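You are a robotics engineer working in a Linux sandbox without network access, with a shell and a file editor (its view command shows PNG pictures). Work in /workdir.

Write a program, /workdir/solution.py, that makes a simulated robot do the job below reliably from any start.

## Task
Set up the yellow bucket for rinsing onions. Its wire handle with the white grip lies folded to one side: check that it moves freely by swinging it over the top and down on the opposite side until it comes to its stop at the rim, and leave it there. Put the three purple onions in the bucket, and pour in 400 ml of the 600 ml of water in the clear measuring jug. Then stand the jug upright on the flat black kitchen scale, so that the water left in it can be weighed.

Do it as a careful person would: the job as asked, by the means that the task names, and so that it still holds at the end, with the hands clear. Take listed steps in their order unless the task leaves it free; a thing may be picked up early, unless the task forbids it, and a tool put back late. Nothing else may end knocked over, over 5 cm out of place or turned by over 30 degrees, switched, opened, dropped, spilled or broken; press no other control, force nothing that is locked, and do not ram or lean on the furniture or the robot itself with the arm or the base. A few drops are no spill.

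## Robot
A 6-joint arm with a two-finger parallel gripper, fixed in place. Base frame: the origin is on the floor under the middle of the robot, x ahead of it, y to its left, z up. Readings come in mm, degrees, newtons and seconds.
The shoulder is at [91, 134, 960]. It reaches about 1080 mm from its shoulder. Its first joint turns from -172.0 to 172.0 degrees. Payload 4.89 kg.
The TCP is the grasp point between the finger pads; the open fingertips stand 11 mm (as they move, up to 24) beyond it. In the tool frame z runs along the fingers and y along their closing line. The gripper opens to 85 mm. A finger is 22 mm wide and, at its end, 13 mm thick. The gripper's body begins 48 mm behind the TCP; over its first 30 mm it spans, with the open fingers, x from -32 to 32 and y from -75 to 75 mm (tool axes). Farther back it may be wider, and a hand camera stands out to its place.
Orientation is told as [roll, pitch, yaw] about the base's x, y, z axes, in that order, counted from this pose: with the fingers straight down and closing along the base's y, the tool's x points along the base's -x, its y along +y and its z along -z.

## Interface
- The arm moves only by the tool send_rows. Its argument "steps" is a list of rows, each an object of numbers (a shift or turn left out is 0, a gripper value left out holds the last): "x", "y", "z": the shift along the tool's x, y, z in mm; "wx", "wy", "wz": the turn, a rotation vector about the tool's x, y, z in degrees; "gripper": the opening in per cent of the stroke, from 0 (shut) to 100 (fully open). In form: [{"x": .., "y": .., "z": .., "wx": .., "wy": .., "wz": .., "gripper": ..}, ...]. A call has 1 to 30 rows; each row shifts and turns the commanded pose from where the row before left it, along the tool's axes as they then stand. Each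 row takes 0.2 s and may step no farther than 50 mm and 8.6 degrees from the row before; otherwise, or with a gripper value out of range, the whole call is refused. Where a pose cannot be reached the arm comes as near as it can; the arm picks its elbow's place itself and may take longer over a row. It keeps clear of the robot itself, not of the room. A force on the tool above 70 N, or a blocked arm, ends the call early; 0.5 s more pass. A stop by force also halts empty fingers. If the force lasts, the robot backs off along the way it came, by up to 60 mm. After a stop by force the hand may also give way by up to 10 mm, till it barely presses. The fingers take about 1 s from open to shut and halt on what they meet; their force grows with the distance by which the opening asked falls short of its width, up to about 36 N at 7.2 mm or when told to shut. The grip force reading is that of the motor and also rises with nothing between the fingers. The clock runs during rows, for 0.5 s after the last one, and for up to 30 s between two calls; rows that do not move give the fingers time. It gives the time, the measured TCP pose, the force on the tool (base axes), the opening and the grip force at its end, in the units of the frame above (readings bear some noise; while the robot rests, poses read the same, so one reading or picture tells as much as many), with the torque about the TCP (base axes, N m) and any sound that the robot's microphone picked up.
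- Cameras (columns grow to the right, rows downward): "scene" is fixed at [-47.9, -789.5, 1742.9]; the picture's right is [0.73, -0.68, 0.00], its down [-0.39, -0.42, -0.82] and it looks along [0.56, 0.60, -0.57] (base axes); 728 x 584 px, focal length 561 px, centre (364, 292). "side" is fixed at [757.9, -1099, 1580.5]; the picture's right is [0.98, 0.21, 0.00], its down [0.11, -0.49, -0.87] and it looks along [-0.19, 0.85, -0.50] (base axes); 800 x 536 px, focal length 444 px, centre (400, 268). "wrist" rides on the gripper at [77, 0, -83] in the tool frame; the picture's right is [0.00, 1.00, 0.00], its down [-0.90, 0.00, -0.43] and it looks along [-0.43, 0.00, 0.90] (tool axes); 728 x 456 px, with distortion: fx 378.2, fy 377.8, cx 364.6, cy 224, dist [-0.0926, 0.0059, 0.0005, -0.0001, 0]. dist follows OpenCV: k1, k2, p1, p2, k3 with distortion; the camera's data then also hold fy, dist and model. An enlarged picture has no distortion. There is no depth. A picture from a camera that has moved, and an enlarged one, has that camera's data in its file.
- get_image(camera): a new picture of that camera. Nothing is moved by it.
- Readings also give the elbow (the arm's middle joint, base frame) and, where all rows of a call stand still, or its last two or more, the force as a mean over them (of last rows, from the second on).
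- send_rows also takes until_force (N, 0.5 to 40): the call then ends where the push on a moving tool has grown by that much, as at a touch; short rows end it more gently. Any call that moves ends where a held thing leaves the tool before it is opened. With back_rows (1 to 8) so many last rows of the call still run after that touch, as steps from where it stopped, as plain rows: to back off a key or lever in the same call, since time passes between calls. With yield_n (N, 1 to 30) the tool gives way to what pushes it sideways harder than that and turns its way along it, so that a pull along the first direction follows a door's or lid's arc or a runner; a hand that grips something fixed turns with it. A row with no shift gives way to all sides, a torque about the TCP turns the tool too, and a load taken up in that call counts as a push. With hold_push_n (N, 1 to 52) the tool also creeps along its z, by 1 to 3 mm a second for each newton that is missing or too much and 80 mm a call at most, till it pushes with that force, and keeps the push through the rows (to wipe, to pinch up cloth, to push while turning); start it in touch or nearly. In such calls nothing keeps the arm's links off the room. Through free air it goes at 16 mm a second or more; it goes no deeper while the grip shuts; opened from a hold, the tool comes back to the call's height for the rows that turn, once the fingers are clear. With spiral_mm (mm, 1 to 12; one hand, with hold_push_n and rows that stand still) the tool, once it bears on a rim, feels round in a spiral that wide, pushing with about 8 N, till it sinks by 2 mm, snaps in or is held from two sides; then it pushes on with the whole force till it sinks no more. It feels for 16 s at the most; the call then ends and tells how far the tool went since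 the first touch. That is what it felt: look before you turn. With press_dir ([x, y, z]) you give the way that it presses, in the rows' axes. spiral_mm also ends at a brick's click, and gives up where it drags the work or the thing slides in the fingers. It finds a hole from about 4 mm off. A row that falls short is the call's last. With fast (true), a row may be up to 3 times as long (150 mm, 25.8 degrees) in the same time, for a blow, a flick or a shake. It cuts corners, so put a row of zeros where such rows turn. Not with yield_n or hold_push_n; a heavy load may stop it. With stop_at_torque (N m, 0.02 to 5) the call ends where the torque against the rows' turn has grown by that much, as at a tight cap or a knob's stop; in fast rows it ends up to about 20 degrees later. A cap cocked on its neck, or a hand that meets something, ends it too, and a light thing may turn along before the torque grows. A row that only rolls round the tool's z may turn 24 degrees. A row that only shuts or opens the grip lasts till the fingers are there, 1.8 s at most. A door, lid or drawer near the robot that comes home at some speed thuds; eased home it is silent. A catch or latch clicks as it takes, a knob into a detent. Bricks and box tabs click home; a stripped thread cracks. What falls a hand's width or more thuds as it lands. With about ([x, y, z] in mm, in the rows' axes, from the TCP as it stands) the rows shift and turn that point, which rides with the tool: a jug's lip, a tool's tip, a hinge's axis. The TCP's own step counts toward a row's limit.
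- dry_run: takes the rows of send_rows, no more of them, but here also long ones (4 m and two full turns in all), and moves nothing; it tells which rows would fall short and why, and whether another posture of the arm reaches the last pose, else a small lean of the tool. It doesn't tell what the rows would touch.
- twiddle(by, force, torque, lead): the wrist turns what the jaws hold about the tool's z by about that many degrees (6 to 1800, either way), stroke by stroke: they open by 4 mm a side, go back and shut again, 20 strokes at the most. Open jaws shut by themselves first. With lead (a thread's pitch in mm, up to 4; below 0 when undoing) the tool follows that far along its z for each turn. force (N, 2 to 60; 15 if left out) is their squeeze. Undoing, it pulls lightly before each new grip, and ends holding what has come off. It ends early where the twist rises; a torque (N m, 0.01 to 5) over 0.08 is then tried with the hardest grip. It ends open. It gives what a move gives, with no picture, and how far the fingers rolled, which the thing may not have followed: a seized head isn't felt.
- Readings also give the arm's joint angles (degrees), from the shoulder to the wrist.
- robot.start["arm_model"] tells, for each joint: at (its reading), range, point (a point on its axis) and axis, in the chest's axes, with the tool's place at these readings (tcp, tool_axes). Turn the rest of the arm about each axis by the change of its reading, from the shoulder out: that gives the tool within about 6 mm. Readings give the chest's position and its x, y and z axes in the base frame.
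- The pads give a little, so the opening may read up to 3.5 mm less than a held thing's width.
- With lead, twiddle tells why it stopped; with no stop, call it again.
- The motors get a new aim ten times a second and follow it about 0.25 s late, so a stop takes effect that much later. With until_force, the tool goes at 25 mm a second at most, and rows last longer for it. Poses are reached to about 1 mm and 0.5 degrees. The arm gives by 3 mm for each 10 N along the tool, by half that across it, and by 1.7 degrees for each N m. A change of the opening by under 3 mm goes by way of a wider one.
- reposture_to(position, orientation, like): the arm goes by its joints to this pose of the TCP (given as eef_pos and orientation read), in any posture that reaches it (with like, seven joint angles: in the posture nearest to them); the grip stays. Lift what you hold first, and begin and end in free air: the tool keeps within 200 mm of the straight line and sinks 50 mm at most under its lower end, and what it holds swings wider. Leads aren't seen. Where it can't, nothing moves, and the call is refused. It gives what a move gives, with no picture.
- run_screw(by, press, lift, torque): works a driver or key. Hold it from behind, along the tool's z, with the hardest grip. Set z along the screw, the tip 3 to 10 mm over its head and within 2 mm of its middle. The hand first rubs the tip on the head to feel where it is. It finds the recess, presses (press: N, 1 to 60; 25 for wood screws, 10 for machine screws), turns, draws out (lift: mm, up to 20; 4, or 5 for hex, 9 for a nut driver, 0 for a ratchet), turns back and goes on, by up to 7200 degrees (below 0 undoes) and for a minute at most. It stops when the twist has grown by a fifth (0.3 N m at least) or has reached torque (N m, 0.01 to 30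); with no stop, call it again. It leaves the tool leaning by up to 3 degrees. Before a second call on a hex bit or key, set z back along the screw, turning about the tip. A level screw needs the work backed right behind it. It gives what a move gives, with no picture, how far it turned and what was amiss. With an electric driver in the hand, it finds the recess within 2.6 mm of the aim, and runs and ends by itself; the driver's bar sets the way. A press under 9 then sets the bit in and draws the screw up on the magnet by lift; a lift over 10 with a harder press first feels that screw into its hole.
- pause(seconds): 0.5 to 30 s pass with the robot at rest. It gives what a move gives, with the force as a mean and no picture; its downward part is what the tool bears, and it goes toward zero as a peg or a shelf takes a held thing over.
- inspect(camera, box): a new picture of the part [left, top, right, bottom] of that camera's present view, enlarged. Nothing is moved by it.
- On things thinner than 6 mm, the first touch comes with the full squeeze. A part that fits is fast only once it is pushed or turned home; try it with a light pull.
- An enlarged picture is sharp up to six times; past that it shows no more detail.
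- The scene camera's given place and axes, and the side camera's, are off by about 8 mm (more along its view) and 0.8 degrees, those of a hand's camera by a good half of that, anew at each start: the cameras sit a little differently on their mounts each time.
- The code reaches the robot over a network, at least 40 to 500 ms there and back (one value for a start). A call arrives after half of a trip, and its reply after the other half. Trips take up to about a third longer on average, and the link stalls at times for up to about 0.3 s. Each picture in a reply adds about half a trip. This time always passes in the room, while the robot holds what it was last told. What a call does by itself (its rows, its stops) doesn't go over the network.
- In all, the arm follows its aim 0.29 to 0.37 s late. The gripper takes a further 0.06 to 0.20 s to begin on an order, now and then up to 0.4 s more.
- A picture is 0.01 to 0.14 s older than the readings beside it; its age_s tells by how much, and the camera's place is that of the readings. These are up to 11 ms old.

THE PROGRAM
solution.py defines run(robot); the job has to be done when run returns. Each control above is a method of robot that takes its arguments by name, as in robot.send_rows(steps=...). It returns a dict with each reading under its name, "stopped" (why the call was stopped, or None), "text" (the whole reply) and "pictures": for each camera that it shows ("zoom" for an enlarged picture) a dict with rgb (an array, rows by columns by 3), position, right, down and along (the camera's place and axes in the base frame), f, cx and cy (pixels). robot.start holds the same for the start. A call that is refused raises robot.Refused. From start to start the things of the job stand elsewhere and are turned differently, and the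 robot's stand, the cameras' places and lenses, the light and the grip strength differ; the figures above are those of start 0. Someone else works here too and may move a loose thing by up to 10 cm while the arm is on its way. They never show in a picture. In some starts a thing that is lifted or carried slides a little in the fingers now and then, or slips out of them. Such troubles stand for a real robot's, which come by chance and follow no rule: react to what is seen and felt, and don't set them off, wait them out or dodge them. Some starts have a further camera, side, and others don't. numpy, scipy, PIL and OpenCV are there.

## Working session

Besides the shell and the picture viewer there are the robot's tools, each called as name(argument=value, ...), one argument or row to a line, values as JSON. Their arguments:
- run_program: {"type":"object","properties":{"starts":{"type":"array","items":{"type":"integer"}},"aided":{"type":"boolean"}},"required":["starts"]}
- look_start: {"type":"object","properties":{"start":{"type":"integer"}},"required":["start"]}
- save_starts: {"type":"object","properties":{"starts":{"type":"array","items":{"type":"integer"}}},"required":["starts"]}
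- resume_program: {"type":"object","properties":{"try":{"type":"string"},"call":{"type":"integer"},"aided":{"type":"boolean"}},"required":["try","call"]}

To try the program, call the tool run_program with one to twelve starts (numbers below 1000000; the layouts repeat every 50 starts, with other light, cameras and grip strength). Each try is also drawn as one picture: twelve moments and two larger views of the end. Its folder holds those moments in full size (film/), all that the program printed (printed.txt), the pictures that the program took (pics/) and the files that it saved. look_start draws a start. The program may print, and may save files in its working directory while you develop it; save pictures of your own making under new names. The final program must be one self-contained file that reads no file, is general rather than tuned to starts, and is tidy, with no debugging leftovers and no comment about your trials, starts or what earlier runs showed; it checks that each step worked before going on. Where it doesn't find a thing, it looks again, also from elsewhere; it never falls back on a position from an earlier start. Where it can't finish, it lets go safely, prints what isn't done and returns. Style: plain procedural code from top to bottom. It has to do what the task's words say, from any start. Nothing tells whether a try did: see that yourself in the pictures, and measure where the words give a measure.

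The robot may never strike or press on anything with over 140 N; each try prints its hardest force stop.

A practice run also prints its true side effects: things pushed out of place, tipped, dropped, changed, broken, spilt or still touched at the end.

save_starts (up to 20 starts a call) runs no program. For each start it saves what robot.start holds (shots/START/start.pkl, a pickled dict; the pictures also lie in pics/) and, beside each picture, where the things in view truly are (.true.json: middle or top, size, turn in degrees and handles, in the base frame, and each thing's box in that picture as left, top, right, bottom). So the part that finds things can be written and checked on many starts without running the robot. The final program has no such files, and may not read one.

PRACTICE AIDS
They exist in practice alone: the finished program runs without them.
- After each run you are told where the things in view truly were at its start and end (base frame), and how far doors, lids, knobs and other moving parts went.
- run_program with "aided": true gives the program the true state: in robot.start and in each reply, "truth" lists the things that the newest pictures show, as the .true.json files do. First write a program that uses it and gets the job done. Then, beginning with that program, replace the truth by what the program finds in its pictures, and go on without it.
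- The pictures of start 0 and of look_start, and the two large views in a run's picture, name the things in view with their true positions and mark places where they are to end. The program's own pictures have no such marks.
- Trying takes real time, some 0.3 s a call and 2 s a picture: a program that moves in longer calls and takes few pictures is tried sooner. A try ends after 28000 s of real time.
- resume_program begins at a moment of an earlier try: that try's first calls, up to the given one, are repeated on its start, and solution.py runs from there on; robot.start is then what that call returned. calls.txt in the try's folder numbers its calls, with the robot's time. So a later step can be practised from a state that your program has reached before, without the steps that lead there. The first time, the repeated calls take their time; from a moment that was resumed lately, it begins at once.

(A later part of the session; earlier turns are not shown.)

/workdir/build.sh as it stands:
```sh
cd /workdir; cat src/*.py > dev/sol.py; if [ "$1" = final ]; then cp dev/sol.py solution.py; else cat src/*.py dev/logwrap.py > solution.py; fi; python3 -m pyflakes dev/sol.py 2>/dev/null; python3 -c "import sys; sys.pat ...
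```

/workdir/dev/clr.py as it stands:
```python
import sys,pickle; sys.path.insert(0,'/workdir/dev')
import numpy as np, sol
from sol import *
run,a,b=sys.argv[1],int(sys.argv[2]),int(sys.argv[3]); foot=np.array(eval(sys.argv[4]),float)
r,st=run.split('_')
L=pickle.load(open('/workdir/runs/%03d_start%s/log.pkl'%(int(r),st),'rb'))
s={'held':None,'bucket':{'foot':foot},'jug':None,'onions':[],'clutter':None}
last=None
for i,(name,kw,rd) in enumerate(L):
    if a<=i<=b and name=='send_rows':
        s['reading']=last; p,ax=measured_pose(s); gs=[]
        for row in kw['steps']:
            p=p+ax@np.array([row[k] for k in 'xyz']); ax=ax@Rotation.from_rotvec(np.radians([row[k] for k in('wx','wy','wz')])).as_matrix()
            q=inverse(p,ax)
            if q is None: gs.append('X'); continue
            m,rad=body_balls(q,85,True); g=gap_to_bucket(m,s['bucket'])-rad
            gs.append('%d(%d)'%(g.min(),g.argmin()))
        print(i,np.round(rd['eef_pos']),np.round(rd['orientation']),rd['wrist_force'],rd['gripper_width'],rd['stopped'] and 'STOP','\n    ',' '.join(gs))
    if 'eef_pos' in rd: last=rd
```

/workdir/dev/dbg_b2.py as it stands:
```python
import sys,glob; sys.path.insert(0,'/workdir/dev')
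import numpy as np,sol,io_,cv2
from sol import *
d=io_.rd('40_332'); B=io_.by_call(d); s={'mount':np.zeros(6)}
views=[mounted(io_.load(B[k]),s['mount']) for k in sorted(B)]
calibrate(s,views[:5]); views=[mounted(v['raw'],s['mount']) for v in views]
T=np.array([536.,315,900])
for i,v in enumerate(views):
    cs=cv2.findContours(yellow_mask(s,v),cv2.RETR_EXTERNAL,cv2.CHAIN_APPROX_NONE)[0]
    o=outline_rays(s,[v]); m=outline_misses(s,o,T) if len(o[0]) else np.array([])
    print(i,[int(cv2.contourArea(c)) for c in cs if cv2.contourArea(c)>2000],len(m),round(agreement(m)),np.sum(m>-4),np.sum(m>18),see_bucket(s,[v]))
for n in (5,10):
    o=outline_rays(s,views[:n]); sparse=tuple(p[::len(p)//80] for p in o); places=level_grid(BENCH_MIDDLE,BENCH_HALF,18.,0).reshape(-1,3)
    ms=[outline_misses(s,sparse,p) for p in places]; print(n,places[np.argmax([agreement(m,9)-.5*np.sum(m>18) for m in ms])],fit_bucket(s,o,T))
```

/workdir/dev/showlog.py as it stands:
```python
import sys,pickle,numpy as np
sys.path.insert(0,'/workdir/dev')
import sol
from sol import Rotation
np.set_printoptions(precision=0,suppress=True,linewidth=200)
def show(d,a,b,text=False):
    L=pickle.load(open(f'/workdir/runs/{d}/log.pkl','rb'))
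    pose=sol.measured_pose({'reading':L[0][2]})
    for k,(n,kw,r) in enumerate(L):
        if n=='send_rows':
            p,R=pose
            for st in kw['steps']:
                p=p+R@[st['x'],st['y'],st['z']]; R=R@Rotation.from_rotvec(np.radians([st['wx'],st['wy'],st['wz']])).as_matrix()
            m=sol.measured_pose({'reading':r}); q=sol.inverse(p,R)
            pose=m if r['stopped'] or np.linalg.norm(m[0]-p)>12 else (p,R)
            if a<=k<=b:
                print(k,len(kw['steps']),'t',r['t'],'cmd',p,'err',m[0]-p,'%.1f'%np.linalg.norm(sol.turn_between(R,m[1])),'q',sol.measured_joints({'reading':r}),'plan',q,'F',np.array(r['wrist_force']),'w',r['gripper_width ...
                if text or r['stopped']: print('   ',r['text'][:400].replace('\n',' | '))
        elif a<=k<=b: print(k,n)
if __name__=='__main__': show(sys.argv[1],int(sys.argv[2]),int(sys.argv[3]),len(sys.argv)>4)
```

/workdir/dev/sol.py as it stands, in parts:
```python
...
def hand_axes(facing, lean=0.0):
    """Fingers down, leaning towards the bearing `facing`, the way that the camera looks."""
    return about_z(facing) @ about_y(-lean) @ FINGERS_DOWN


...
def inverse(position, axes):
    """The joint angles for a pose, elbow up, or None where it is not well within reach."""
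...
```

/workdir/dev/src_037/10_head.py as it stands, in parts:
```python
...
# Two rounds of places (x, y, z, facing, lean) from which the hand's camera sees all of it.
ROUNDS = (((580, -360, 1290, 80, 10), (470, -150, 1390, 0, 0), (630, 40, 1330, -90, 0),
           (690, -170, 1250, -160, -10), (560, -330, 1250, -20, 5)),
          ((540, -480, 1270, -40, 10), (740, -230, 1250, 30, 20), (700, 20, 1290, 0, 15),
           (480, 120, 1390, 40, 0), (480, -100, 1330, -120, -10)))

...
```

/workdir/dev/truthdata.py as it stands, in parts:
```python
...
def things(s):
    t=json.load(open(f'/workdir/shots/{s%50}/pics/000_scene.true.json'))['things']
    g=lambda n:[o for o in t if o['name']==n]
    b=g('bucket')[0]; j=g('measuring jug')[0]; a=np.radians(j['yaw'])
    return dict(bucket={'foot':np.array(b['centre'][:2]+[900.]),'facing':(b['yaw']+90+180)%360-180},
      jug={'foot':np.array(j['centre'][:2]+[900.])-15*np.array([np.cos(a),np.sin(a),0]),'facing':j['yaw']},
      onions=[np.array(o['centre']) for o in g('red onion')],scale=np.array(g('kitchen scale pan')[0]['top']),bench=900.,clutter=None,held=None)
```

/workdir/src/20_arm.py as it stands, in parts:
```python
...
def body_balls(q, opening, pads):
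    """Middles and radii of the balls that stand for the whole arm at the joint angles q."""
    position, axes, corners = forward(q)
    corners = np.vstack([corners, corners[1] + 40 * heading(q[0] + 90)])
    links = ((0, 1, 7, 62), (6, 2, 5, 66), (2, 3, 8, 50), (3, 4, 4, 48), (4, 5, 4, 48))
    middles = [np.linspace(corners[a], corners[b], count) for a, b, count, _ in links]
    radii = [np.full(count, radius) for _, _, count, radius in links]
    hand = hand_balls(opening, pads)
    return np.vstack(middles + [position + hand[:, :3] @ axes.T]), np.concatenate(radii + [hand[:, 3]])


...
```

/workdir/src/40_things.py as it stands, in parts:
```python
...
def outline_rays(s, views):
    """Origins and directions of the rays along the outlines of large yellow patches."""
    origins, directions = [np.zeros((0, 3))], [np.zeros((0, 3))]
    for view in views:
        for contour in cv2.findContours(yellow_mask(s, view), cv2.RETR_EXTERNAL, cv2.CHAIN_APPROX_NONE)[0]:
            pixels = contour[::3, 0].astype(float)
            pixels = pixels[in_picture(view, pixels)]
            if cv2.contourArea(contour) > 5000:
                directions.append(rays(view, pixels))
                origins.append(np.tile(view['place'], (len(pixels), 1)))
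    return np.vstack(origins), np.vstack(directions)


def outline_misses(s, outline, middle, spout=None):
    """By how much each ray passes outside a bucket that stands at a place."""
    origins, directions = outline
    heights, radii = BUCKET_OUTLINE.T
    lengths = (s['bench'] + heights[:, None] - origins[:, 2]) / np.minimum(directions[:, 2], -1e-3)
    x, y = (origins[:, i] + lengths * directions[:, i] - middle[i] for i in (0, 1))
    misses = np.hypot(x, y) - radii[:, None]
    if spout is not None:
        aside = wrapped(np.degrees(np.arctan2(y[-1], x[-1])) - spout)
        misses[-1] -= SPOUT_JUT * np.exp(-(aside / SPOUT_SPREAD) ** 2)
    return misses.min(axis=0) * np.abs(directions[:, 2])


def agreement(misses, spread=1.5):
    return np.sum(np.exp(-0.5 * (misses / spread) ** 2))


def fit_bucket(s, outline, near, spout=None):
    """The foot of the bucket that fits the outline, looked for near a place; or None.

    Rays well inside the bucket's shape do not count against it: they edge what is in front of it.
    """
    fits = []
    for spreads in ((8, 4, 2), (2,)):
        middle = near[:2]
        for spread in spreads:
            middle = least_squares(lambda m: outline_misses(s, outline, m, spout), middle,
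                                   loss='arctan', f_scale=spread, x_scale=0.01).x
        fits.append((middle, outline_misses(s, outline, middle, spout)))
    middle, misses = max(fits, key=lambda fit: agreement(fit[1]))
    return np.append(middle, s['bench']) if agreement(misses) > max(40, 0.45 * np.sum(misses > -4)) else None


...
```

```bash
cd /workdir && python3 - <<'EOF'
def sub(f,a,b):
    t=open(f).read(); assert t.count(a)==1,(f,a,t.count(a)); open(f,'w').write(t.replace(a,b))
f='src/40_things.py'
sub(f,'''    """Origins and directions of the rays along the outlines of large yellow patches."""
    origins, directions = [np.zeros((0, 3))], [np.zeros((0, 3))]
''','''    """Origins and directions of the rays along the outlines of large yellow patches, and their patch's number."""
    origins, directions = [np.zeros((0, 3))], [np.zeros((0, 3))]
''')
sub(f,'''    return np.vstack(origins), np.vstack(directions)
''','''    patches = np.repeat(range(len(origins)), [len(part) for part in origins])
    return np.vstack(origins), np.vstack(directions), patches
''')
sub(f,"    origins, directions = outline\n","    origins, directions, _ = outline\n")
sub(f,'''    Rays well inside the bucket's shape do not count against it: they edge what is in front of it.
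''','''    Rays well inside the bucket's shape do not count against it: they edge what is in front of it.
    Nor do patches that lie wholly outside it: they are other yellow things.
''')
sub(f,'''    return np.append(middle, s['bench']) if agreement(misses) > max(40, 0.45 * np.sum(misses > -4)) else None
''','''    counted = (misses > -4) & np.isin(outline[2], outline[2][misses < 4])
    return np.append(middle, s['bench']) if agreement(misses) > max(40, 0.45 * counted.sum()) else None
''')
sub('src/10_head.py','''ROUNDS = (((580, -360, 1290, 80, 10), (470, -150, 1390, 0, 0), (630, 40, 1330, -90, 0),
           (690, -170, 1250, -160, -10), (560, -330, 1250, -20, 5)),
          ((540, -480, 1270, -40, 10), (740, -230, 1250, 30, 20), (700, 20, 1290, 0, 15),
           (480, 120, 1390, 40, 0), (480, -100, 1330, -120, -10)))''',
'''ROUNDS = (((480, 120, 1390, 40, 0), (580, -360, 1290, 80, 10), (470, -150, 1390, 0, 0),
           (630, 40, 1330, -90, 0), (690, -170, 1250, -160, -10), (560, -330, 1250, -20, 5)),
          ((540, -480, 1270, -40, 10), (740, -230, 1250, 30, 20), (700, 20, 1290, 0, 15),
           (520, 230, 1390, 0, 0), (480, -100, 1330, -120, -10)))''')
EOF
sh build.sh; python3 dev/dbg_b2.py | tail -2; python3 -c "
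import sys; sys.path.insert(0,'dev'); from sol import *
for r in ROUNDS:
  for x,y,z,f,l in r: print(np.round(inverse(np.array([x,y,z],float),hand_axes(f,l))))"; python3 dev/clr2.py 40; python3 dev/clr.py 40_348 76 88 "(602,120,900)"
```

```text
5 [532. 316.   0.] [536.70321554 314.32237624 899.20760344]
10 [532. 316.   0.] [536.32716978 314.50152162 899.20760344]
[ -2.   2.  49.  51.  90. -42.]
[ -50.   29.   29.   52.   82. -130.]
[-38.   2.  49.  51.  90. -38.]
[-10.  17.  42.  59.  90.  80.]
[-30.  18.  56.  80.  82. 131.]
[-47.  12.  62.  79.  88. -27.]
[-57.  22.  48.  79.  87. -17.]
[-36.  25.  48.  81.  72. -64.]
[-11.  13.  59.  86.  87. -11.]
[11. 14. 34. 48. 90. 11.]
[-37.  -6.  67.  60.  80.  82.]
040_start337 94 119 moved 16.3 [ 1. 16.] hand 54(39)@95 links 128(7)@102
040_start337 119 122 moved 13.2 [ -1. -13.] hand 999(-1)@-1 links 999(-1)@-1
040_start348 72 90 moved 10.8 [-6.  9.] hand 60(36)@88 links 3(7)@83
040_start358 55 72 moved 0.1 [0. 0.] hand 17(53)@69 links 10(23)@65
76 [ 747.   40. 1250.] [ -2.   3. -76.] [-0.3, -0.2, -0.3] 85.0 None 
     72(36) 75(36) 78(36) 80(36) 80(36) 78(36) 75(39) 72(39) 68(39) 65(36) 63(36) 60(36) 59(36) 58(36) 58(36) 58(36) 59(36) 60(36) 61(36) 62(36) 63(36) 64(36) 65(36) 66(36) 67(36) 67(36) 68(36) 68(36) 68(36) 68(36)
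77 [ 914.  -15. 1048.] [   0.   24. -165.] [-0.4, -0.3, 0.4] 85.0 None 
     68(36) 68(36) 67(36) 67(39) 66(39) 66(36) 66(36) 66(36) 67(36) 65(7) 58(7) X X 54(7) 59(7) 65(7) 71(7) 77(7) 82(23) 49(23) 32(23)
80 [949.  -9. 980.] [   0.   24. -165.] [0.8, -0.1, 0.3] 85.0 None 
     28(23) 21(23) 12(23) 7(23) 7(23) 7(23)
83 [968.  -3. 929.] [   0.   24. -165.] [0.3, -0.1, -0.2] 85.0 None 
     9(23) 11(23) 15(7) 7(7) 2(7)
86 [968.  -4. 930.] [   0.   24. -165.] [-0.2, -0.2, 0.0] 56.6 None 
     3(7)
87 [ 917.  -15. 1048.] [   0.   24. -165.] [0.3, 0.0, -0.9] 56.6 None 
     7(7) 17(7) 9(23) 6(23) 7(23) 12(23) 21(23) 29(23) 33(23)
88 [ 570.  107. 1219.] [   0.  -10. -160.] [0.4, 0.9, -0.8] 56.6 None 
     49(23) 80(23) 94(7) 85(42) 75(36) 64(36) 64(36) 67(36) 63(36) 60(36) 63(39) 57(48) 56(48) 67(48) 72(45) 71(45)
```

```bash
cd /workdir && sed -i 's/corners\[1\] + 40 \* heading/corners[1] + 48 * heading/' src/20_arm.py && sh build.sh && python3 dev/showlog.py 040_start328 112 124 | cut -c1-220; echo; python3 dev/showlog.py 038_start307 110 120 | cut -c1-260; grep -E "see_jug|best_bear" runs/038_start307/notes.txt runs/040_start328/notes.txt | cut -c1-120
```

```text
112 get_image
113 17 t 287.8 cmd [ 551. -201. 1134.] err [-1. -1.  2.] 0.3 q [ -38.    2.   90.   94.   89. -124.] plan [ -38.    2.   90.   94.   89. -124.] F [ 0. -1.  1.] w 85.3 None
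114 pause
115 get_image
116 5 t 292.6 cmd [ 551. -199. 1078.] err [-0.  1.  1.] 0.4 q [ -37.    2.   98.  102.   89. -124.] plan [ -37.    2.   98.  102.   89. -124.] F [0. 0. 0.] w 85.3 None
117 pause
118 get_image
119 6 t 297.7 cmd [ 551. -200. 1013.] err [ 0. -0.  2.] 0.4 q [ -37.    5.  105.  112.   89. -124.] plan [ -37.    5.  105.  111.   89. -124.] F [-0.  0.  1.] w 85.3 None
120 1 t 300.4 cmd [ 551. -200. 1013.] err [ 0. -0.  2.] 0.5 q [ -37.    4.  105.  112.   89. -124.] plan [ -37.    5.  105.  111.   89. -124.] F [4. 0. 2.] w 48.9 None
121 7 t 302.6 cmd [ 550. -200. 1037.] err [-1. -0.  0.] 0.1 q [ -38.    3.  103.  108.   89. -124.] plan [ -37.    3.  103.  108.   89. -124.] F [-0.  0. -8.] w 48.9 None
122 pause
123 11 t 307.8 cmd [ 550. -200. 1198.] err [ -1.   1. -60.] 0.5 q [ -37.    1.   90.   94.   89. -124.] plan [ -38.    2.   80.   84.   89. -124.] F [-0.  0. -0.] w 0.0 stopped in row 9: the held thing left the tool; the
    t: 307.8 | eef_pos: [548.6, -199.0, 1138.5] | orientation: [-2.5, 0.3, 86.5] | wrist_force: [-0.4, 0.0, -0.1] | wrist_torque: [0.01, -0.03, 0.0] | gripper_width: 0.0 | gripper_force: 23.1 | joint angles: [-37.4, 1.1,
124 1 t 310.0 cmd [ 549. -199. 1138.] err [0. 0. 0.] 0.1 q [ -37.    1.   90.   94.   89. -124.] plan [ -37.    1.   90.   93.   89. -124.] F [ 1. -0. -0.] w 85.5 None

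110 6 t 258.1 cmd [ 622. -205. 1019.] err [ 3.  2. -2.] 0.2 q [-32.  15.  92. 108.  92. -30.] plan [-32.  14.  93. 108.  92. -30.] F [ 0.  1. -0.] w 85.3 None
111 1 t 260.3 cmd [ 622. -205. 1019.] err [ 3.  1. -1.] 0.2 q [-32.  15.  92. 108.  92. -30.] plan [-32.  14.  93. 108.  92. -30.] F [ 0. -1.  3.] w 48.7 None
112 7 t 262.4 cmd [ 623. -205. 1042.] err [ 4.  1. -4.] 0.3 q [-32.  14.  90. 105.  92. -30.] plan [-32.  14.  90. 105.  92. -30.] F [ 0.  0. -8.] w 48.7 None
113 pause
114 11 t 267.4 cmd [ 623. -204. 1204.] err [  4.   0. -52.] 0.1 q [-32.  13.  75.  89.  92. -29.] plan [-32.  13.  67.  81.  92. -30.] F [ 0. -1. -0.] w 0.1 stopped in row 9: the held thing left the tool; the commanded pose is now the measured one
    t: 267.4 | eef_pos: [627.5, -204.0, 1151.4] | orientation: [-2.5, 0.1, -2.3] | wrist_force: [0.1, -1.0, -0.4] | wrist_torque: [0.01, -0.07, 0.01] | gripper_width: 0.1 | gripper_force: 19.5 | joint angles: [-31.7, 12.7, 0.0, 74.8, 88.7, 92.2, -29.4] | elbow
115 1 t 269.5 cmd [ 628. -204. 1151.] err [0. 0. 0.] 0.1 q [-32.  13.  75.  89.  92. -29.] plan [-32.  13.  75.  89.  92. -29.] F [-0.  2.  0.] w 85.1 None
116 8 t 271.9 cmd [ 628. -204. 1261.] err [ 0. -1. -1.] 0.1 q [-32.  16.  55.  72.  92. -30.] plan [-32.  16.  54.  71.  92. -29.] F [-0. -0. -0.] w 85.1 None
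117 19 t 276.5 cmd [ 595. -241. 1199.] err [ 0.  0. -0.] 0.1 q [ -35.    4.   83.  102.   96. -159.] plan [ -35.    4.   83.  102.   96. -159.] F [-0. -0.  0.] w 85.1 None
118 pause
119 get_image
120 10 t 281.3 cmd [ 621. -215. 1204.] err [-1. -0. -1.] 0.3 q [ -33.   14.   66.   80.   91. -103.] plan [ -33.   14.   66.   79.   91. -103.] F [ 1. -0.  0.] w 85.1 None
runs/038_start307/notes.txt:  15 t=   0.0 see_jug -> [623.5, -284.0, 900.1]  (3.5s)
runs/038_start307/notes.txt:  97 t=   0.0 see_jug -> [623.5, -284.0, 900.1]  (0.8s)
runs/038_start307/notes.txt: 100 t=   0.0 see_jug -> [623.5, -284.0, 900.1]  (0.8s)
runs/038_start307/notes.txt: 103 t=   0.0 see_jug -> [623.5, -284.0, 900.1]  (0.8s)
runs/038_start307/notes.txt: 103 t=   0.0 best_bearing -> 87.7  (0.0s)
runs/038_start307/notes.txt: 106 t=   0.0 see_jug -> [624.0, -283.5, 900.1]  (0.0s)
runs/038_start307/notes.txt: 109 t=   0.0 see_jug -> [624.0, -283.5, 900.1]  (0.0s)
runs/038_start307/notes.txt: 119 t=   0.0 see_jug -> [623.5, -207.5, 900.1]  (0.8s)
runs/038_start307/notes.txt: 122 t=   0.0 see_jug -> [623.5, -207.5, 900.1]  (0.9s)
runs/038_start307/notes.txt: 125 t=   0.0 see_jug -> [623.5, -207.5, 900.1]  (0.9s)
runs/038_start307/notes.txt: 125 t=   0.0 best_bearing -> 87.1  (0.0s)
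runs/038_start307/notes.txt: 128 t=   0.0 see_jug -> [622.5, -207.0, 900.1]  (0.0s)
runs/038_start307/notes.txt: 131 t=   0.0 see_jug -> [624.0, -207.0, 900.1]  (0.0s)
runs/038_start307/notes.txt: 189 t=   0.0 see_jug_on_pan -> True  (0.0s)
runs/040_start328/notes.txt:  15 t=   0.0 see_jug -> [629.5, -204.5, 898.5]  (2.8s)
runs/040_start328/notes.txt:  15 t=   0.0 best_bearing -> 176.9  (0.0s)
runs/040_start328/notes.txt: 106 t=   0.0 see_jug -> [631.0, -204.5, 898.5]  (0.6s)
runs/040_start328/notes.txt: 109 t=   0.0 see_jug -> [629.5, -206.0, 898.5]  (0.8s)
runs/040_start328/notes.txt: 112 t=   0.0 see_jug -> [629.5, -204.5, 898.5]  (0.7s)
runs/040_start328/notes.txt: 112 t=   0.0 best_bearing -> 176.6  (0.0s)
runs/040_start328/notes.txt: 115 t=   0.0 see_jug -> [630.0, -205.5, 898.5]  (0.0s)
runs/040_start328/notes.txt: 118 t=   0.0 see_jug -> [630.0, -205.5, 898.5]  (0.0s)
runs/040_start328/notes.txt: 129 t=   0.0 see_jug -> [577.0, -203.0, 898.5]  (0.9s)
runs/040_start328/notes.txt: 132 t=   0.0 see_jug -> [577.0, -204.5, 898.5]  (0.8s)
runs/040_start328/notes.txt: 135 t=   0.0 see_jug -> [575.5, -203.0, 898.5]  (0.8s)
runs/040_start328/notes.txt: 135 t=   0.0 best_bearing -> 173.9  (0.0s)
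runs/040_start328/notes.txt: 138 t=   0.0 see_jug -> [576.0, -204.0, 898.5]  (0.0s)
runs/040_start328/notes.txt: 141 t=   0.0 see_jug -> [576.0, -204.0, 898.5]  (0.0s)
runs/040_start328/notes.txt: 199 t=   0.0 see_jug_on_pan -> True  (0.0s)
```

run_program(
  starts=[382,334,335,339,340,342,343,345,347,349,368,398],
)

```text
start 382: the program ran to its end; ended at 533 s after 178 calls; force stops 0; side effects: none; picture: runs/041_start382/film.png
truly, at the start (base frame, mm): bucket handle middle [658.0, 263.0, 1138.0], turned to -93.0 degrees (shut 93.0, open -93.0); red onion middle [542.0, -27.0, 932.0], turned -162.0 degrees; bucket middle [536.0, 315.0, 1032.0], turned -113.0 degrees; red onion middle [666.0, -64.0, 931.0], turned -135.0 degrees; red onion middle [728.0, -159.0, 926.0], turned 142.0 degrees; measuring jug middle [546.0, -239.0, 972.0], turned 8.0 degrees; kitchen scale pan top [562.0, -500.0, 918.0], turned -90.0 degrees
truly, at the end (base frame, mm): bucket handle middle [415.0, 371.0, 1138.0], turned to 93.0 degrees (shut 93.0, open -93.0); red onion middle [547.0, 323.0, 936.0], turned -105.0 degrees; bucket middle [537.0, 319.0, 1032.0], turned -113.0 degrees; red onion middle [611.0, 295.0, 931.0], turned -76.0 degrees; red onion middle [599.0, 364.0, 929.0], turned 15.0 degrees; measuring jug middle [551.0, -489.0, 990.0], turned 135.0 degrees; kitchen scale pan top [562.0, -500.0, 918.0], turned -90.0 degrees; large sizing ring middle [760.0, -564.0, 949.0], turned 0.0 degrees; kitchen scale middle [544.0, -500.0, 909.0], turned -90.0 degrees; small sizing ring middle [605.0, -659.0, 936.0], turned 0.0 degrees; kitchen scale tare button middle [458.0, -555.0, 919.0], slid to -0.0 (shut 0.0, open 2.0); marker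 pen middle [774.0, -400.0, 909.0], turned -82.0 degrees; lid middle [924.0, -470.0, 996.0], turned -90.0 degrees; onion middle [766.0, -724.0, 941.0], turned 0.0 degrees; onion middle [832.0, -680.0, 944.0], turned 0.0 degrees; sample box middle [924.0, -470.0, 949.0], turned -90.0 degrees
truly, parts that move: bucket handle turns from 93 (shut) to -93 (open) degrees: -93 at the start, -93 to 93 on the way, 93 at the end; kitchen scale tare button slides from 0 (shut) to 2 (open) mm: -0 at the start, -0 to -0 on the way, -0 at the end; spray bottle trigger turns from 0 (shut) to 20 (open) degrees: -0 at the start, -0 to -0 on the way, -0 at the end; left packing bench drawer slides from 0 (shut) to 415 (open) mm: 0 at the start, 0 to 0 on the way, 0 at the end
The job is done; 401 ml were poured.

start 334: the program ran to its end; ended at 471 s after 162 calls; force stops 0; side effects: none; picture: runs/041_start334/film.png
truly, at the start (base frame, mm): bucket handle middle [576.0, 353.0, 1138.0], turned to -93.0 degrees (shut 93.0, open -93.0); red onion middle [513.0, 4.0, 932.0], turned -127.0 degrees; bucket middle [564.0, 221.0, 1032.0], turned -5.0 degrees; red onion middle [689.0, -8.0, 931.0], turned 8.0 degrees; red onion middle [699.0, -131.0, 926.0], turned 101.0 degrees; measuring jug middle [540.0, -236.0, 972.0], turned -110.0 degrees; kitchen scale pan top [612.0, -500.0, 918.0], turned -90.0 degrees
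truly, at the end (base frame, mm): bucket handle middle [554.0, 87.0, 1138.0], turned to 93.0 degrees (shut 93.0, open -93.0); red onion middle [507.0, 225.0, 936.0], turned -49.0 degrees; bucket middle [566.0, 220.0, 1032.0], turned -5.0 degrees; red onion middle [537.0, 291.0, 933.0], turned -27.0 degrees; red onion middle [625.0, 218.0, 928.0], turned 7.0 degrees; measuring jug middle [599.0, -489.0, 990.0], turned 144.0 degrees; kitchen scale pan top [612.0, -500.0, 918.0], turned -90.0 degrees; large sizing ring middle [810.0, -564.0, 949.0], turned 0.0 degrees; kitchen scale middle [594.0, -500.0, 909.0], turned -90.0 degrees; small sizing ring middle [655.0, -659.0, 936.0], turned 0.0 degrees; kitchen scale tare button middle [508.0, -555.0, 919.0], slid to -0.0 (shut 0.0, open 2.0); marker pen middle [824.0, -400.0, 909.0], turned -82.0 degrees; lid middle [974.0, -470.0, 996.0], turned -90.0 degrees; onion middle [816.0, -724.0, 941.0], turned 0.0 degrees; onion middle [882.0, -680.0, 944.0], turned 0.0 degrees; sample box middle [974.0, -470.0, 949.0], turned -90.0 degrees
truly, parts that move: bucket handle turns from 93 (shut) to -93 (open) degrees: -93 at the start, -93 to 93 on the way, 93 at the end; kitchen scale tare button slides from 0 (shut) to 2 (open) mm: -0 at the start, -0 to -0 on the way, -0 at the end; spray bottle trigger turns from 0 (shut) to 20 (open) degrees: -0 at the start, -0 to -0 on the way, -0 at the end
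The job is done; 402 ml were poured.

start 335: the program ran to its end; ended at 462 s after 162 calls; force stops 0; side effects: none; picture: runs/041_start335/film.png
truly, at the start (base frame, mm): bucket handle middle [761.0, 179.0, 1138.0], turned to -93.0 degrees (shut 93.0, open -93.0); red onion middle [530.0, -234.0, 932.0], turned -85.0 degrees; bucket middle [632.0, 209.0, 1032.0], turned -103.0 degrees; red onion middle [532.0, -106.0, 931.0], turned 48.0 degrees; red onion middle [828.0, -182.0, 926.0], turned -172.0 degrees; measuring jug middle [675.0, -240.0, 972.0], turned 0.0 degrees; kitchen scale pan top [662.0, -500.0, 918.0], turned -90.0 degrees
truly, at the end (base frame, mm): bucket handle middle [502.0, 241.0, 1138.0], turned to 93.0 degrees (shut 93.0, open -93.0); red onion middle [693.0, 184.0, 937.0], turned -97.0 degrees; bucket middle [631.0, 212.0, 1032.0], turned -103.0 degrees; red onion middle [627.0, 213.0, 934.0], turned 83.0 degrees; red onion middle [598.0, 163.0, 930.0], turned -19.0 degrees; measuring jug middle [650.0, -490.0, 990.0], turned 139.0 degrees; kitchen scale pan top [662.0, -500.0, 918.0], turned -90.0 degrees; kitchen scale middle [644.0, -500.0, 909.0], turned -90.0 degrees; large sizing ring middle [860.0, -564.0, 949.0], turned 0.0 degrees; small sizing ring middle [705.0, -659.0, 936.0], turned 0.0 degrees; kitchen scale tare button middle [558.0, -555.0, 919.0], slid to -0.0 (shut 0.0, open 2.0); marker pen middle [874.0, -400.0, 909.0], turned -82.0 degrees; lid middle [1024.0, -470.0, 996.0], turned -90.0 degrees; onion middle [866.0, -724.0, 941.0], turned 0.0 degrees; onion middle [932.0, -680.0, 944.0], turned 0.0 degrees; sample box middle [1024.0, -470.0, 949.0], turned -90.0 degrees
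truly, parts that move: bucket handle turns from 93 (shut) to -93 (open) degrees: -93 at the start, -93 to 93 on the way, 93 at the end; kitchen scale tare button slides from 0 (shut) to 2 (open) mm: -0 at the start, -0 to -0 on the way, -0 at the end; spray bottle trigger turns from 0 (shut) to 20 (open) degrees: -0 at the start, -0 to -0 on the way, -0 at the end; left packing bench drawer slides from 0 (shut) to 415 (open) mm: 0 at the start, 0 to 0 on the way, 0 at the end; right packing bench drawer slides from 0 (shut) to 415 (open) mm: 0 at the start, 0 to 0 on the way, 0 at the end
The job is done; 394 ml were poured.

start 339: the program ran to its end; ended at 450 s after 161 calls; force stops 0; side effects: none; picture: runs/041_start339/film.png
truly, at the start (base frame, mm): bucket handle middle [644.0, 93.0, 1138.0], turned to -93.0 degrees (shut 93.0, open -93.0); red onion middle [584.0, -286.0, 932.0], turned -163.0 degrees; bucket middle [691.0, 217.0, 1032.0], turned 159.0 degrees; red onion middle [761.0, -36.0, 931.0], turned 13.0 degrees; red onion middle [796.0, -461.0, 926.0], turned -157.0 degrees; measuring jug middle [807.0, -286.0, 972.0], turned 88.0 degrees; kitchen scale pan top [662.0, -600.0, 918.0], turned -90.0 degrees
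truly, at the end (base frame, mm): bucket handle middle [742.0, 344.0, 1138.0], turned to 93.0 degrees (shut 93.0, open -93.0); red onion middle [708.0, 219.0, 936.0], turned -113.0 degrees; bucket middle [694.0, 220.0, 1032.0], turned 159.0 degrees; red onion middle [694.0, 284.0, 931.0], turned 50.0 degrees; red onion middle [642.0, 269.0, 929.0], turned 170.0 degrees; measuring jug middle [650.0, -588.0, 990.0], turned 136.0 degrees; kitchen scale pan top [662.0, -600.0, 918.0], turned -90.0 degrees; kitchen scale middle [644.0, -600.0, 909.0], turned -90.0 degrees; small sizing ring middle [705.0, -759.0, 936.0], turned 0.0 degrees; large sizing ring middle [860.0, -664.0, 949.0], turned 0.0 degrees; kitchen scale tare button middle [558.0, -655.0, 919.0], slid to -0.0 (shut 0.0, open 2.0); marker pen middle [874.0, -500.0, 909.0], turned -82.0 degrees; lid middle [1024.0, -570.0, 996.0], turned -90.0 degrees
truly, parts that move: bucket handle turns from 93 (shut) to -93 (open) degrees: -93 at the start, -93 to 93 on the way, 93 at the end; spray bottle trigger turns from 0 (shut) to 20 (open) degrees: -0 at the start, -0 to -0 on the way, -0 at the end; kitchen scale tare button slides from 0 (shut) to 2 (open) mm: -0 at the start, -0 to -0 on the way, -0 at the end
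The job is done; 392 ml were poured.

start 340: the program ran to its end; ended at 480 s after 170 calls; force stops 0; side effects: none; picture: runs/041_start340/film.png
truly, at the start (base frame, mm): bucket handle middle [570.0, 376.0, 1138.0], turned to -93.0 degrees (shut 93.0, open -93.0); red onion middle [576.0, -121.0, 932.0], turned 2.0 degrees; bucket middle [574.0, 243.0, 1032.0], turned 2.0 degrees; red onion middle [637.0, -6.0, 931.0], turned 53.0 degrees; red onion middle [775.0, -95.0, 926.0], turned -174.0 degrees; measuring jug middle [575.0, -312.0, 972.0], turned 2.0 degrees; kitchen scale pan top [612.0, -500.0, 918.0], turned -90.0 degrees
truly, at the end (base frame, mm): bucket handle middle [581.0, 106.0, 1138.0], turned to 93.0 degrees (shut 93.0, open -93.0); red onion middle [574.0, 254.0, 936.0], turned -2.0 degrees; bucket middle [576.0, 239.0, 1032.0], turned 2.0 degrees; red onion middle [560.0, 165.0, 929.0], turned -87.0 degrees; red onion middle [616.0, 304.0, 932.0], turned 85.0 degrees; measuring jug middle [603.0, -488.0, 990.0], turned 138.0 degrees; kitchen scale pan top [612.0, -500.0, 918.0], turned -90.0 degrees; large sizing ring middle [810.0, -564.0, 949.0], turned 0.0 degrees; kitchen scale middle [594.0, -500.0, 909.0], turned -90.0 degrees; small sizing ring middle [655.0, -659.0, 936.0], turned 0.0 degrees; kitchen scale tare button middle [508.0, -555.0, 919.0], slid to -0.0 (shut 0.0, open 2.0); marker pen middle [824.0, -400.0, 909.0], turned -82.0 degrees; lid middle [974.0, -470.0, 996.0], turned -90.0 degrees; onion middle [816.0, -724.0, 941.0], turned 0.0 degrees; onion middle [882.0, -680.0, 944.0], turned 0.0 degrees; sample box middle [974.0, -470.0, 949.0], turned -90.0 degrees
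truly, parts that move: bucket handle turns from 93 (shut) to -93 (open) degrees: -93 at the start, -93 to 93 on the way, 93 at the end; kitchen scale tare button slides from 0 (shut) to 2 (open) mm: -0 at the start, -0 to -0 on the way, -0 at the end; spray bottle trigger turns from 0 (shut) to 20 (open) degrees: -0 at the start, -0 to -0 on the way, -0 at the end; left packing bench drawer slides from 0 (shut) to 415 (open) mm: 0 at the start, 0 to 0 on the way, 0 at the end; right packing bench drawer slides from 0 (shut) to 415 (open) mm: 0 at the start, 0 to 0 on the way, 0 at the end
The job is done; 401 ml were poured.

start 342: the program ran to its end; ended at 562 s after 171 calls; force stops 0; side effects: none; picture: runs/041_start342/film.png
truly, at the start (base frame, mm): bucket handle middle [703.0, 221.0, 1138.0], turned to -93.0 degrees (shut 93.0, open -93.0); red onion middle [525.0, -40.0, 932.0], turned -137.0 degrees; bucket middle [575.0, 254.0, 1032.0], turned -104.0 degrees; red onion middle [687.0, -21.0, 931.0], turned 61.0 degrees; red onion middle [565.0, -148.0, 926.0], turned -74.0 degrees; measuring jug middle [665.0, -314.0, 972.0], turned -95.0 degrees; kitchen scale pan top [562.0, -550.0, 918.0], turned -90.0 degrees
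truly, at the end (base frame, mm): bucket handle middle [445.0, 291.0, 1138.0], turned to 93.0 degrees (shut 93.0, open -93.0); red onion middle [602.0, 320.0, 935.0], turned -112.0 degrees; bucket middle [574.0, 258.0, 1032.0], turned -105.0 degrees; red onion middle [592.0, 255.0, 935.0], turned 84.0 degrees; red onion middle [564.0, 206.0, 930.0], turned 27.0 degrees; measuring jug middle [550.0, -535.0, 990.0], turned 140.0 degrees; kitchen scale pan top [562.0, -550.0, 918.0], turned -90.0 degrees; large sizing ring middle [760.0, -614.0, 949.0], turned 0.0 degrees; kitchen scale middle [544.0, -550.0, 909.0], turned -90.0 degrees; small sizing ring middle [605.0, -709.0, 936.0], turned 0.0 degrees; kitchen scale tare button middle [458.0, -605.0, 919.0], slid to -0.0 (shut 0.0, open 2.0); marker pen middle [774.0, -450.0, 909.0], turned -82.0 degrees; lid middle [924.0, -520.0, 996.0], turned -90.0 degrees; onion middle [766.0, -774.0, 941.0], turned 0.0 degrees; onion middle [832.0, -730.0, 944.0], turned 0.0 degrees; sample box middle [924.0, -520.0, 949.0], turned -90.0 degrees
truly, parts that move: bucket handle turns from 93 (shut) to -93 (open) degrees: -93 at the start, -93 to 93 on the way, 93 at the end; spray bottle trigger turns from 0 (shut) to 20 (open) degrees: -0 at the start, -0 to -0 on the way, -0 at the end; kitchen scale tare button slides from 0 (shut) to 2 (open) mm: -0 at the start, -0 to -0 on the way, -0 at the end; left packing bench drawer slides from 0 (shut) to 415 (open) mm: 0 at the start, 0 to 0 on the way, 0 at the end; right packing bench drawer slides from 0 (shut) to 415 (open) mm: 0 at the start, 0 to 0 on the way, 0 at the end
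The job is done; 405 ml were poured.

start 343: the program ran to its end; ended at 484 s after 163 calls; force stops 0; side effects: none; picture: runs/041_start343/film.png
truly, at the start (base frame, mm): bucket handle middle [665.0, 311.0, 1138.0], turned to -93.0 degrees (shut 93.0, open -93.0); red onion middle [448.0, -113.0, 932.0], turned 160.0 degrees; bucket middle [537.0, 278.0, 1032.0], turned -75.0 degrees; red onion middle [483.0, 17.0, 931.0], turned 24.0 degrees; red onion middle [751.0, -108.0, 926.0], turned 173.0 degrees; measuring jug middle [521.0, -232.0, 972.0], turned 179.0 degrees; kitchen scale pan top [562.0, -500.0, 918.0], turned -90.0 degrees
truly, at the end (base frame, mm): bucket handle middle [403.0, 248.0, 1138.0], turned to 93.0 degrees (shut 93.0, open -93.0); red onion middle [550.0, 291.0, 936.0], turned -156.0 degrees; bucket middle [532.0, 279.0, 1032.0], turned -76.0 degrees; red onion middle [599.0, 243.0, 934.0], turned -2.0 degrees; red onion middle [523.0, 206.0, 932.0], turned 176.0 degrees; measuring jug middle [550.0, -489.0, 990.0], turned 135.0 degrees; kitchen scale pan top [562.0, -500.0, 918.0], turned -90.0 degrees; large sizing ring middle [760.0, -564.0, 949.0], turned 0.0 degrees; kitchen scale middle [544.0, -500.0, 909.0], turned -90.0 degrees; small sizing ring middle [605.0, -659.0, 936.0], turned 0.0 degrees; kitchen scale tare button middle [458.0, -555.0, 919.0], slid to -0.0 (shut 0.0, open 2.0); marker pen middle [774.0, -400.0, 909.0], turned -82.0 degrees; lid middle [924.0, -470.0, 996.0], turned -90.0 degrees; onion middle [766.0, -724.0, 941.0], turned 0.0 degrees; onion middle [832.0, -680.0, 944.0], turned 0.0 degrees; sample box middle [924.0, -470.0, 949.0], turned -90.0 degrees
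truly, parts that move: bucket handle turns from 93 (shut) to -93 (open) degrees: -93 at the start, -93 to 93 on the way, 93 at the end; kitchen scale tare button slides from 0 (shut) to 2 (open) mm: -0 at the start, -0 to -0 on the way, -0 at the end; spray bottle trigger turns from 0 (shut) to 20 (open) degrees: -0 at the start, -0 to -0 on the way, -0 at the end; left packing bench drawer slides from 0 (shut) to 415 (open) mm: 0 at the start, 0 to 0 on the way, 0 at the end; right packing bench drawer slides from 0 (shut) to 415 (open) mm: 0 at the start, 0 to 0 on the way, 0 at the end
The job is done; 399 ml were poured.

start 345: the program ran to its end; ended at 481 s after 164 calls; force stops 0; side effects: none; picture: runs/041_start345/film.png
truly, at the start (base frame, mm): bucket handle middle [614.0, 195.0, 1138.0], turned to -93.0 degrees (shut 93.0, open -93.0); red onion middle [481.0, 87.0, 932.0], turned 92.0 degrees; bucket middle [619.0, 328.0, 1032.0], turned 178.0 degrees; red onion middle [633.0, -12.0, 931.0], turned 109.0 degrees; red onion middle [938.0, 35.0, 926.0], turned 158.0 degrees; measuring jug middle [577.0, -227.0, 972.0], turned -47.0 degrees; kitchen scale pan top [612.0, -500.0, 918.0], turned -90.0 degrees
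truly, at the end (base frame, mm): bucket handle middle [625.0, 462.0, 1138.0], turned to 93.0 degrees (shut 93.0, open -93.0); red onion middle [630.0, 321.0, 936.0], turned 134.0 degrees; bucket middle [621.0, 330.0, 1032.0], turned 178.0 degrees; red onion middle [696.0, 317.0, 932.0], turned 77.0 degrees; red onion middle [569.0, 318.0, 930.0], turned -158.0 degrees; measuring jug middle [600.0, -485.0, 990.0], turned 139.0 degrees; kitchen scale pan top [612.0, -500.0, 918.0], turned -90.0 degrees; large sizing ring middle [810.0, -564.0, 949.0], turned 0.0 degrees; kitchen scale middle [594.0, -500.0, 909.0], turned -90.0 degrees; small sizing ring middle [655.0, -659.0, 936.0], turned 0.0 degrees; kitchen scale tare button middle [508.0, -555.0, 919.0], slid to -0.0 (shut 0.0, open 2.0); marker pen middle [824.0, -400.0, 909.0], turned -82.0 degrees; lid middle [974.0, -470.0, 996.0], turned -90.0 degrees; onion middle [816.0, -724.0, 941.0], turned 0.0 degrees; onion middle [882.0, -680.0, 944.0], turned 0.0 degrees; sample box middle [974.0, -470.0, 949.0], turned -90.0 degrees
truly, parts that move: bucket handle turns from 93 (shut) to -93 (open) degrees: -93 at the start, -93 to 93 on the way, 93 at the end; kitchen scale tare button slides from 0 (shut) to 2 (open) mm: -0 at the start, -0 to -0 on the way, -0 at the end; spray bottle trigger turns from 0 (shut) to 20 (open) degrees: -0 at the start, -0 to -0 on the way, -0 at the end; left packing bench drawer slides from 0 (shut) to 415 (open) mm: 0 at the start, 0 to 0 on the way, 0 at the end; right packing bench drawer slides from 0 (shut) to 415 (open) mm: 0 at the start, 0 to 0 on the way, 0 at the end
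The job is done; 394 ml were poured.

start 347: the program ran to its end; ended at 481 s after 167 calls; force stops 0; side effects: none; picture: runs/041_start347/film.png
truly, at the start (base frame, mm): bucket handle middle [492.0, 252.0, 1138.0], turned to -93.0 degrees (shut 93.0, open -93.0); red onion middle [574.0, -65.0, 932.0], turned 75.0 degrees; bucket middle [624.0, 268.0, 1032.0], turned 97.0 degrees; red onion middle [772.0, -22.0, 931.0], turned 85.0 degrees; red onion middle [704.0, -162.0, 926.0], turned -9.0 degrees; measuring jug middle [764.0, -301.0, 972.0], turned 91.0 degrees; kitchen scale pan top [662.0, -500.0, 918.0], turned -90.0 degrees
truly, at the end (base frame, mm): bucket handle middle [759.0, 285.0, 1138.0], turned to 93.0 degrees (shut 93.0, open -93.0); red onion middle [627.0, 277.0, 936.0], turned 76.0 degrees; bucket middle [627.0, 268.0, 1032.0], turned 97.0 degrees; red onion middle [601.0, 339.0, 935.0], turned -8.0 degrees; red onion middle [702.0, 267.0, 928.0], turned 126.0 degrees; measuring jug middle [650.0, -486.0, 990.0], turned 133.0 degrees; kitchen scale pan top [662.0, -500.0, 918.0], turned -90.0 degrees; kitchen scale middle [644.0, -500.0, 909.0], turned -90.0 degrees; large sizing ring middle [860.0, -564.0, 949.0], turned 0.0 degrees; small sizing ring middle [705.0, -659.0, 936.0], turned 0.0 degrees; kitchen scale tare button middle [558.0, -555.0, 919.0], slid to -0.0 (shut 0.0, open 2.0); marker pen middle [874.0, -400.0, 909.0], turned -82.0 degrees; lid middle [1024.0, -470.0, 996.0], turned -90.0 degrees; onion middle [866.0, -724.0, 941.0], turned 0.0 degrees; onion middle [932.0, -680.0, 944.0], turned 0.0 degrees; sample box middle [1024.0, -470.0, 949.0], turned -90.0 degrees
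truly, parts that move: bucket handle turns from 93 (shut) to -93 (open) degrees: -93 at the start, -93 to 93 on the way, 93 at the end; kitchen scale tare button slides from 0 (shut) to 2 (open) mm: -0 at the start, -0 to -0 on the way, -0 at the end; spray bottle trigger turns from 0 (shut) to 20 (open) degrees: -0 at the start, -0 to -0 on the way, -0 at the end; left packing bench drawer slides from 0 (shut) to 415 (open) mm: 0 at the start, 0 to 0 on the way, 0 at the end; right packing bench drawer slides from 0 (shut) to 415 (open) mm: 0 at the start, 0 to 0 on the way, 0 at the end
The job is done; 400 ml were poured.

start 349: the program ran to its end; ended at 474 s after 168 calls; force stops 0; side effects: none; picture: runs/041_start349/film.png
truly, at the start (base frame, mm): bucket handle middle [729.0, 185.0, 1138.0], turned to -93.0 degrees (shut 93.0, open -93.0); red onion middle [592.0, -111.0, 932.0], turned -117.0 degrees; bucket middle [596.0, 184.0, 1032.0], turned -90.0 degrees; red onion middle [719.0, -118.0, 931.0], turned -61.0 degrees; red onion middle [796.0, -352.0, 926.0], turned -120.0 degrees; measuring jug middle [556.0, -409.0, 972.0], turned -14.0 degrees; kitchen scale pan top [612.0, -600.0, 918.0], turned -90.0 degrees
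truly, at the end (base frame, mm): bucket handle middle [459.0, 188.0, 1138.0], turned to 93.0 degrees (shut 93.0, open -93.0); red onion middle [594.0, 191.0, 936.0], turned -81.0 degrees; bucket middle [591.0, 187.0, 1032.0], turned -90.0 degrees; red onion middle [662.0, 179.0, 933.0], turned 78.0 degrees; red onion middle [640.0, 244.0, 932.0], turned -105.0 degrees; measuring jug middle [602.0, -588.0, 990.0], turned 134.0 degrees; kitchen scale pan top [612.0, -600.0, 918.0], turned -90.0 degrees; kitchen scale middle [594.0, -600.0, 909.0], turned -90.0 degrees; large sizing ring middle [810.0, -664.0, 949.0], turned 0.0 degrees; small sizing ring middle [655.0, -759.0, 936.0], turned 0.0 degrees; kitchen scale tare button middle [508.0, -655.0, 919.0], slid to -0.0 (shut 0.0, open 2.0); marker pen middle [824.0, -500.0, 909.0], turned -82.0 degrees; lid middle [974.0, -570.0, 996.0], turned -90.0 degrees; onion middle [816.0, -824.0, 941.0], turned 0.0 degrees; onion middle [882.0, -780.0, 944.0], turned 0.0 degrees; sample box middle [974.0, -570.0, 949.0], turned -90.0 degrees
truly, parts that move: bucket handle turns from 93 (shut) to -93 (open) degrees: -93 at the start, -93 to 93 on the way, 93 at the end; spray bottle trigger turns from 0 (shut) to 20 (open) degrees: -0 at the start, -0 to -0 on the way, -0 at the end; left packing bench drawer slides from 0 (shut) to 415 (open) mm: 0 at the start, 0 to 0 on the way, 0 at the end; kitchen scale tare button slides from 0 (shut) to 2 (open) mm: -0 at the start, -0 to -0 on the way, -0 at the end
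The job is done; 391 ml were poured.

start 368: the program ran to its end; ended at 540 s after 169 calls; force stops 0; side effects: none; picture: runs/041_start368/film.png
truly, at the start (base frame, mm): bucket handle middle [604.0, 448.0, 1138.0], turned to -93.0 degrees (shut 93.0, open -93.0); red onion middle [697.0, -18.0, 932.0], turned -125.0 degrees; bucket middle [634.0, 319.0, 1032.0], turned 13.0 degrees; red onion middle [680.0, 82.0, 931.0], turned -92.0 degrees; red onion middle [774.0, -126.0, 926.0], turned 138.0 degrees; measuring jug middle [657.0, -288.0, 972.0], turned 83.0 degrees; kitchen scale pan top [612.0, -500.0, 918.0], turned -90.0 degrees
truly, at the end (base frame, mm): bucket handle middle [669.0, 188.0, 1138.0], turned to 93.0 degrees (shut 93.0, open -93.0); red onion middle [708.0, 338.0, 930.0], turned -57.0 degrees; bucket middle [638.0, 317.0, 1032.0], turned 13.0 degrees; red onion middle [595.0, 321.0, 935.0], turned -71.0 degrees; red onion middle [687.0, 266.0, 928.0], turned -125.0 degrees; measuring jug middle [603.0, -485.0, 990.0], turned 136.0 degrees; kitchen scale pan top [612.0, -500.0, 918.0], turned -90.0 degrees; large sizing ring middle [810.0, -564.0, 949.0], turned 0.0 degrees; kitchen scale middle [594.0, -500.0, 909.0], turned -90.0 degrees; small sizing ring middle [655.0, -659.0, 936.0], turned 0.0 degrees; kitchen scale tare button middle [508.0, -555.0, 919.0], slid to -0.0 (shut 0.0, open 2.0); marker pen middle [824.0, -400.0, 909.0], turned -82.0 degrees; lid middle [974.0, -470.0, 996.0], turned -90.0 degrees; onion middle [816.0, -724.0, 941.0], turned 0.0 degrees; onion middle [882.0, -680.0, 944.0], turned 0.0 degrees; sample box middle [974.0, -470.0, 949.0], turned -90.0 degrees
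truly, parts that move: bucket handle turns from 93 (shut) to -93 (open) degrees: -93 at the start, -93 to 93 on the way, 93 at the end; kitchen scale tare button slides from 0 (shut) to 2 (open) mm: -0 at the start, -0 to -0 on the way, -0 at the end; spray bottle trigger turns from 0 (shut) to 20 (open) degrees: -0 at the start, -0 to -0 on the way, -0 at the end
The job is done; 393 ml were poured.

start 398: the program ran to its end; ended at 481 s after 166 calls; force stops 0; side effects: none; picture: runs/041_start398/film.png
truly, at the start (base frame, mm): bucket handle middle [467.0, 114.0, 1138.0], turned to -93.0 degrees (shut 93.0, open -93.0); red onion middle [573.0, -122.0, 932.0], turned 43.0 degrees; bucket middle [600.0, 117.0, 1032.0], turned 91.0 degrees; red onion middle [788.0, -118.0, 931.0], turned -54.0 degrees; red onion middle [970.0, -3.0, 926.0], turned -9.0 degrees; measuring jug middle [655.0, -295.0, 972.0], turned 39.0 degrees; kitchen scale pan top [662.0, -550.0, 918.0], turned -90.0 degrees
truly, at the end (base frame, mm): bucket handle middle [732.0, 128.0, 1138.0], turned to 93.0 degrees (shut 93.0, open -93.0); red onion middle [609.0, 129.0, 936.0], turned 37.0 degrees; bucket middle [599.0, 126.0, 1032.0], turned 91.0 degrees; red onion middle [540.0, 165.0, 930.0], turned -140.0 degrees; red onion middle [555.0, 82.0, 930.0], turned -19.0 degrees; measuring jug middle [651.0, -536.0, 990.0], turned 138.0 degrees; kitchen scale pan top [662.0, -550.0, 918.0], turned -90.0 degrees; kitchen scale middle [644.0, -550.0, 909.0], turned -90.0 degrees; large sizing ring middle [860.0, -614.0, 949.0], turned 0.0 degrees; small sizing ring middle [705.0, -709.0, 936.0], turned 0.0 degrees; kitchen scale tare button middle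 [558.0, -605.0, 919.0], slid to -0.0 (shut 0.0, open 2.0); marker pen middle [874.0, -450.0, 909.0], turned -82.0 degrees; lid middle [1024.0, -520.0, 996.0], turned -90.0 degrees; onion middle [866.0, -774.0, 941.0], turned 0.0 degrees; onion middle [932.0, -730.0, 944.0], turned 0.0 degrees; sample box middle [1024.0, -520.0, 949.0], turned -90.0 degrees
truly, parts that move: bucket handle turns from 93 (shut) to -93 (open) degrees: -93 at the start, -93 to 93 on the way, 93 at the end; kitchen scale tare button slides from 0 (shut) to 2 (open) mm: -0 at the start, -0 to -0 on the way, -0 at the end; spray bottle trigger turns from 0 (shut) to 20 (open) degrees: -0 at the start, -0 to -0 on the way, -0 at the end; left packing bench drawer slides from 0 (shut) to 415 (open) mm: 0 at the start, 0 to 0 on the way, 0 at the end; right packing bench drawer slides from 0 (shut) to 415 (open) mm: 0 at the start, 0 to 0 on the way, 0 at the end
The job is done; 403 ml were poured.
```

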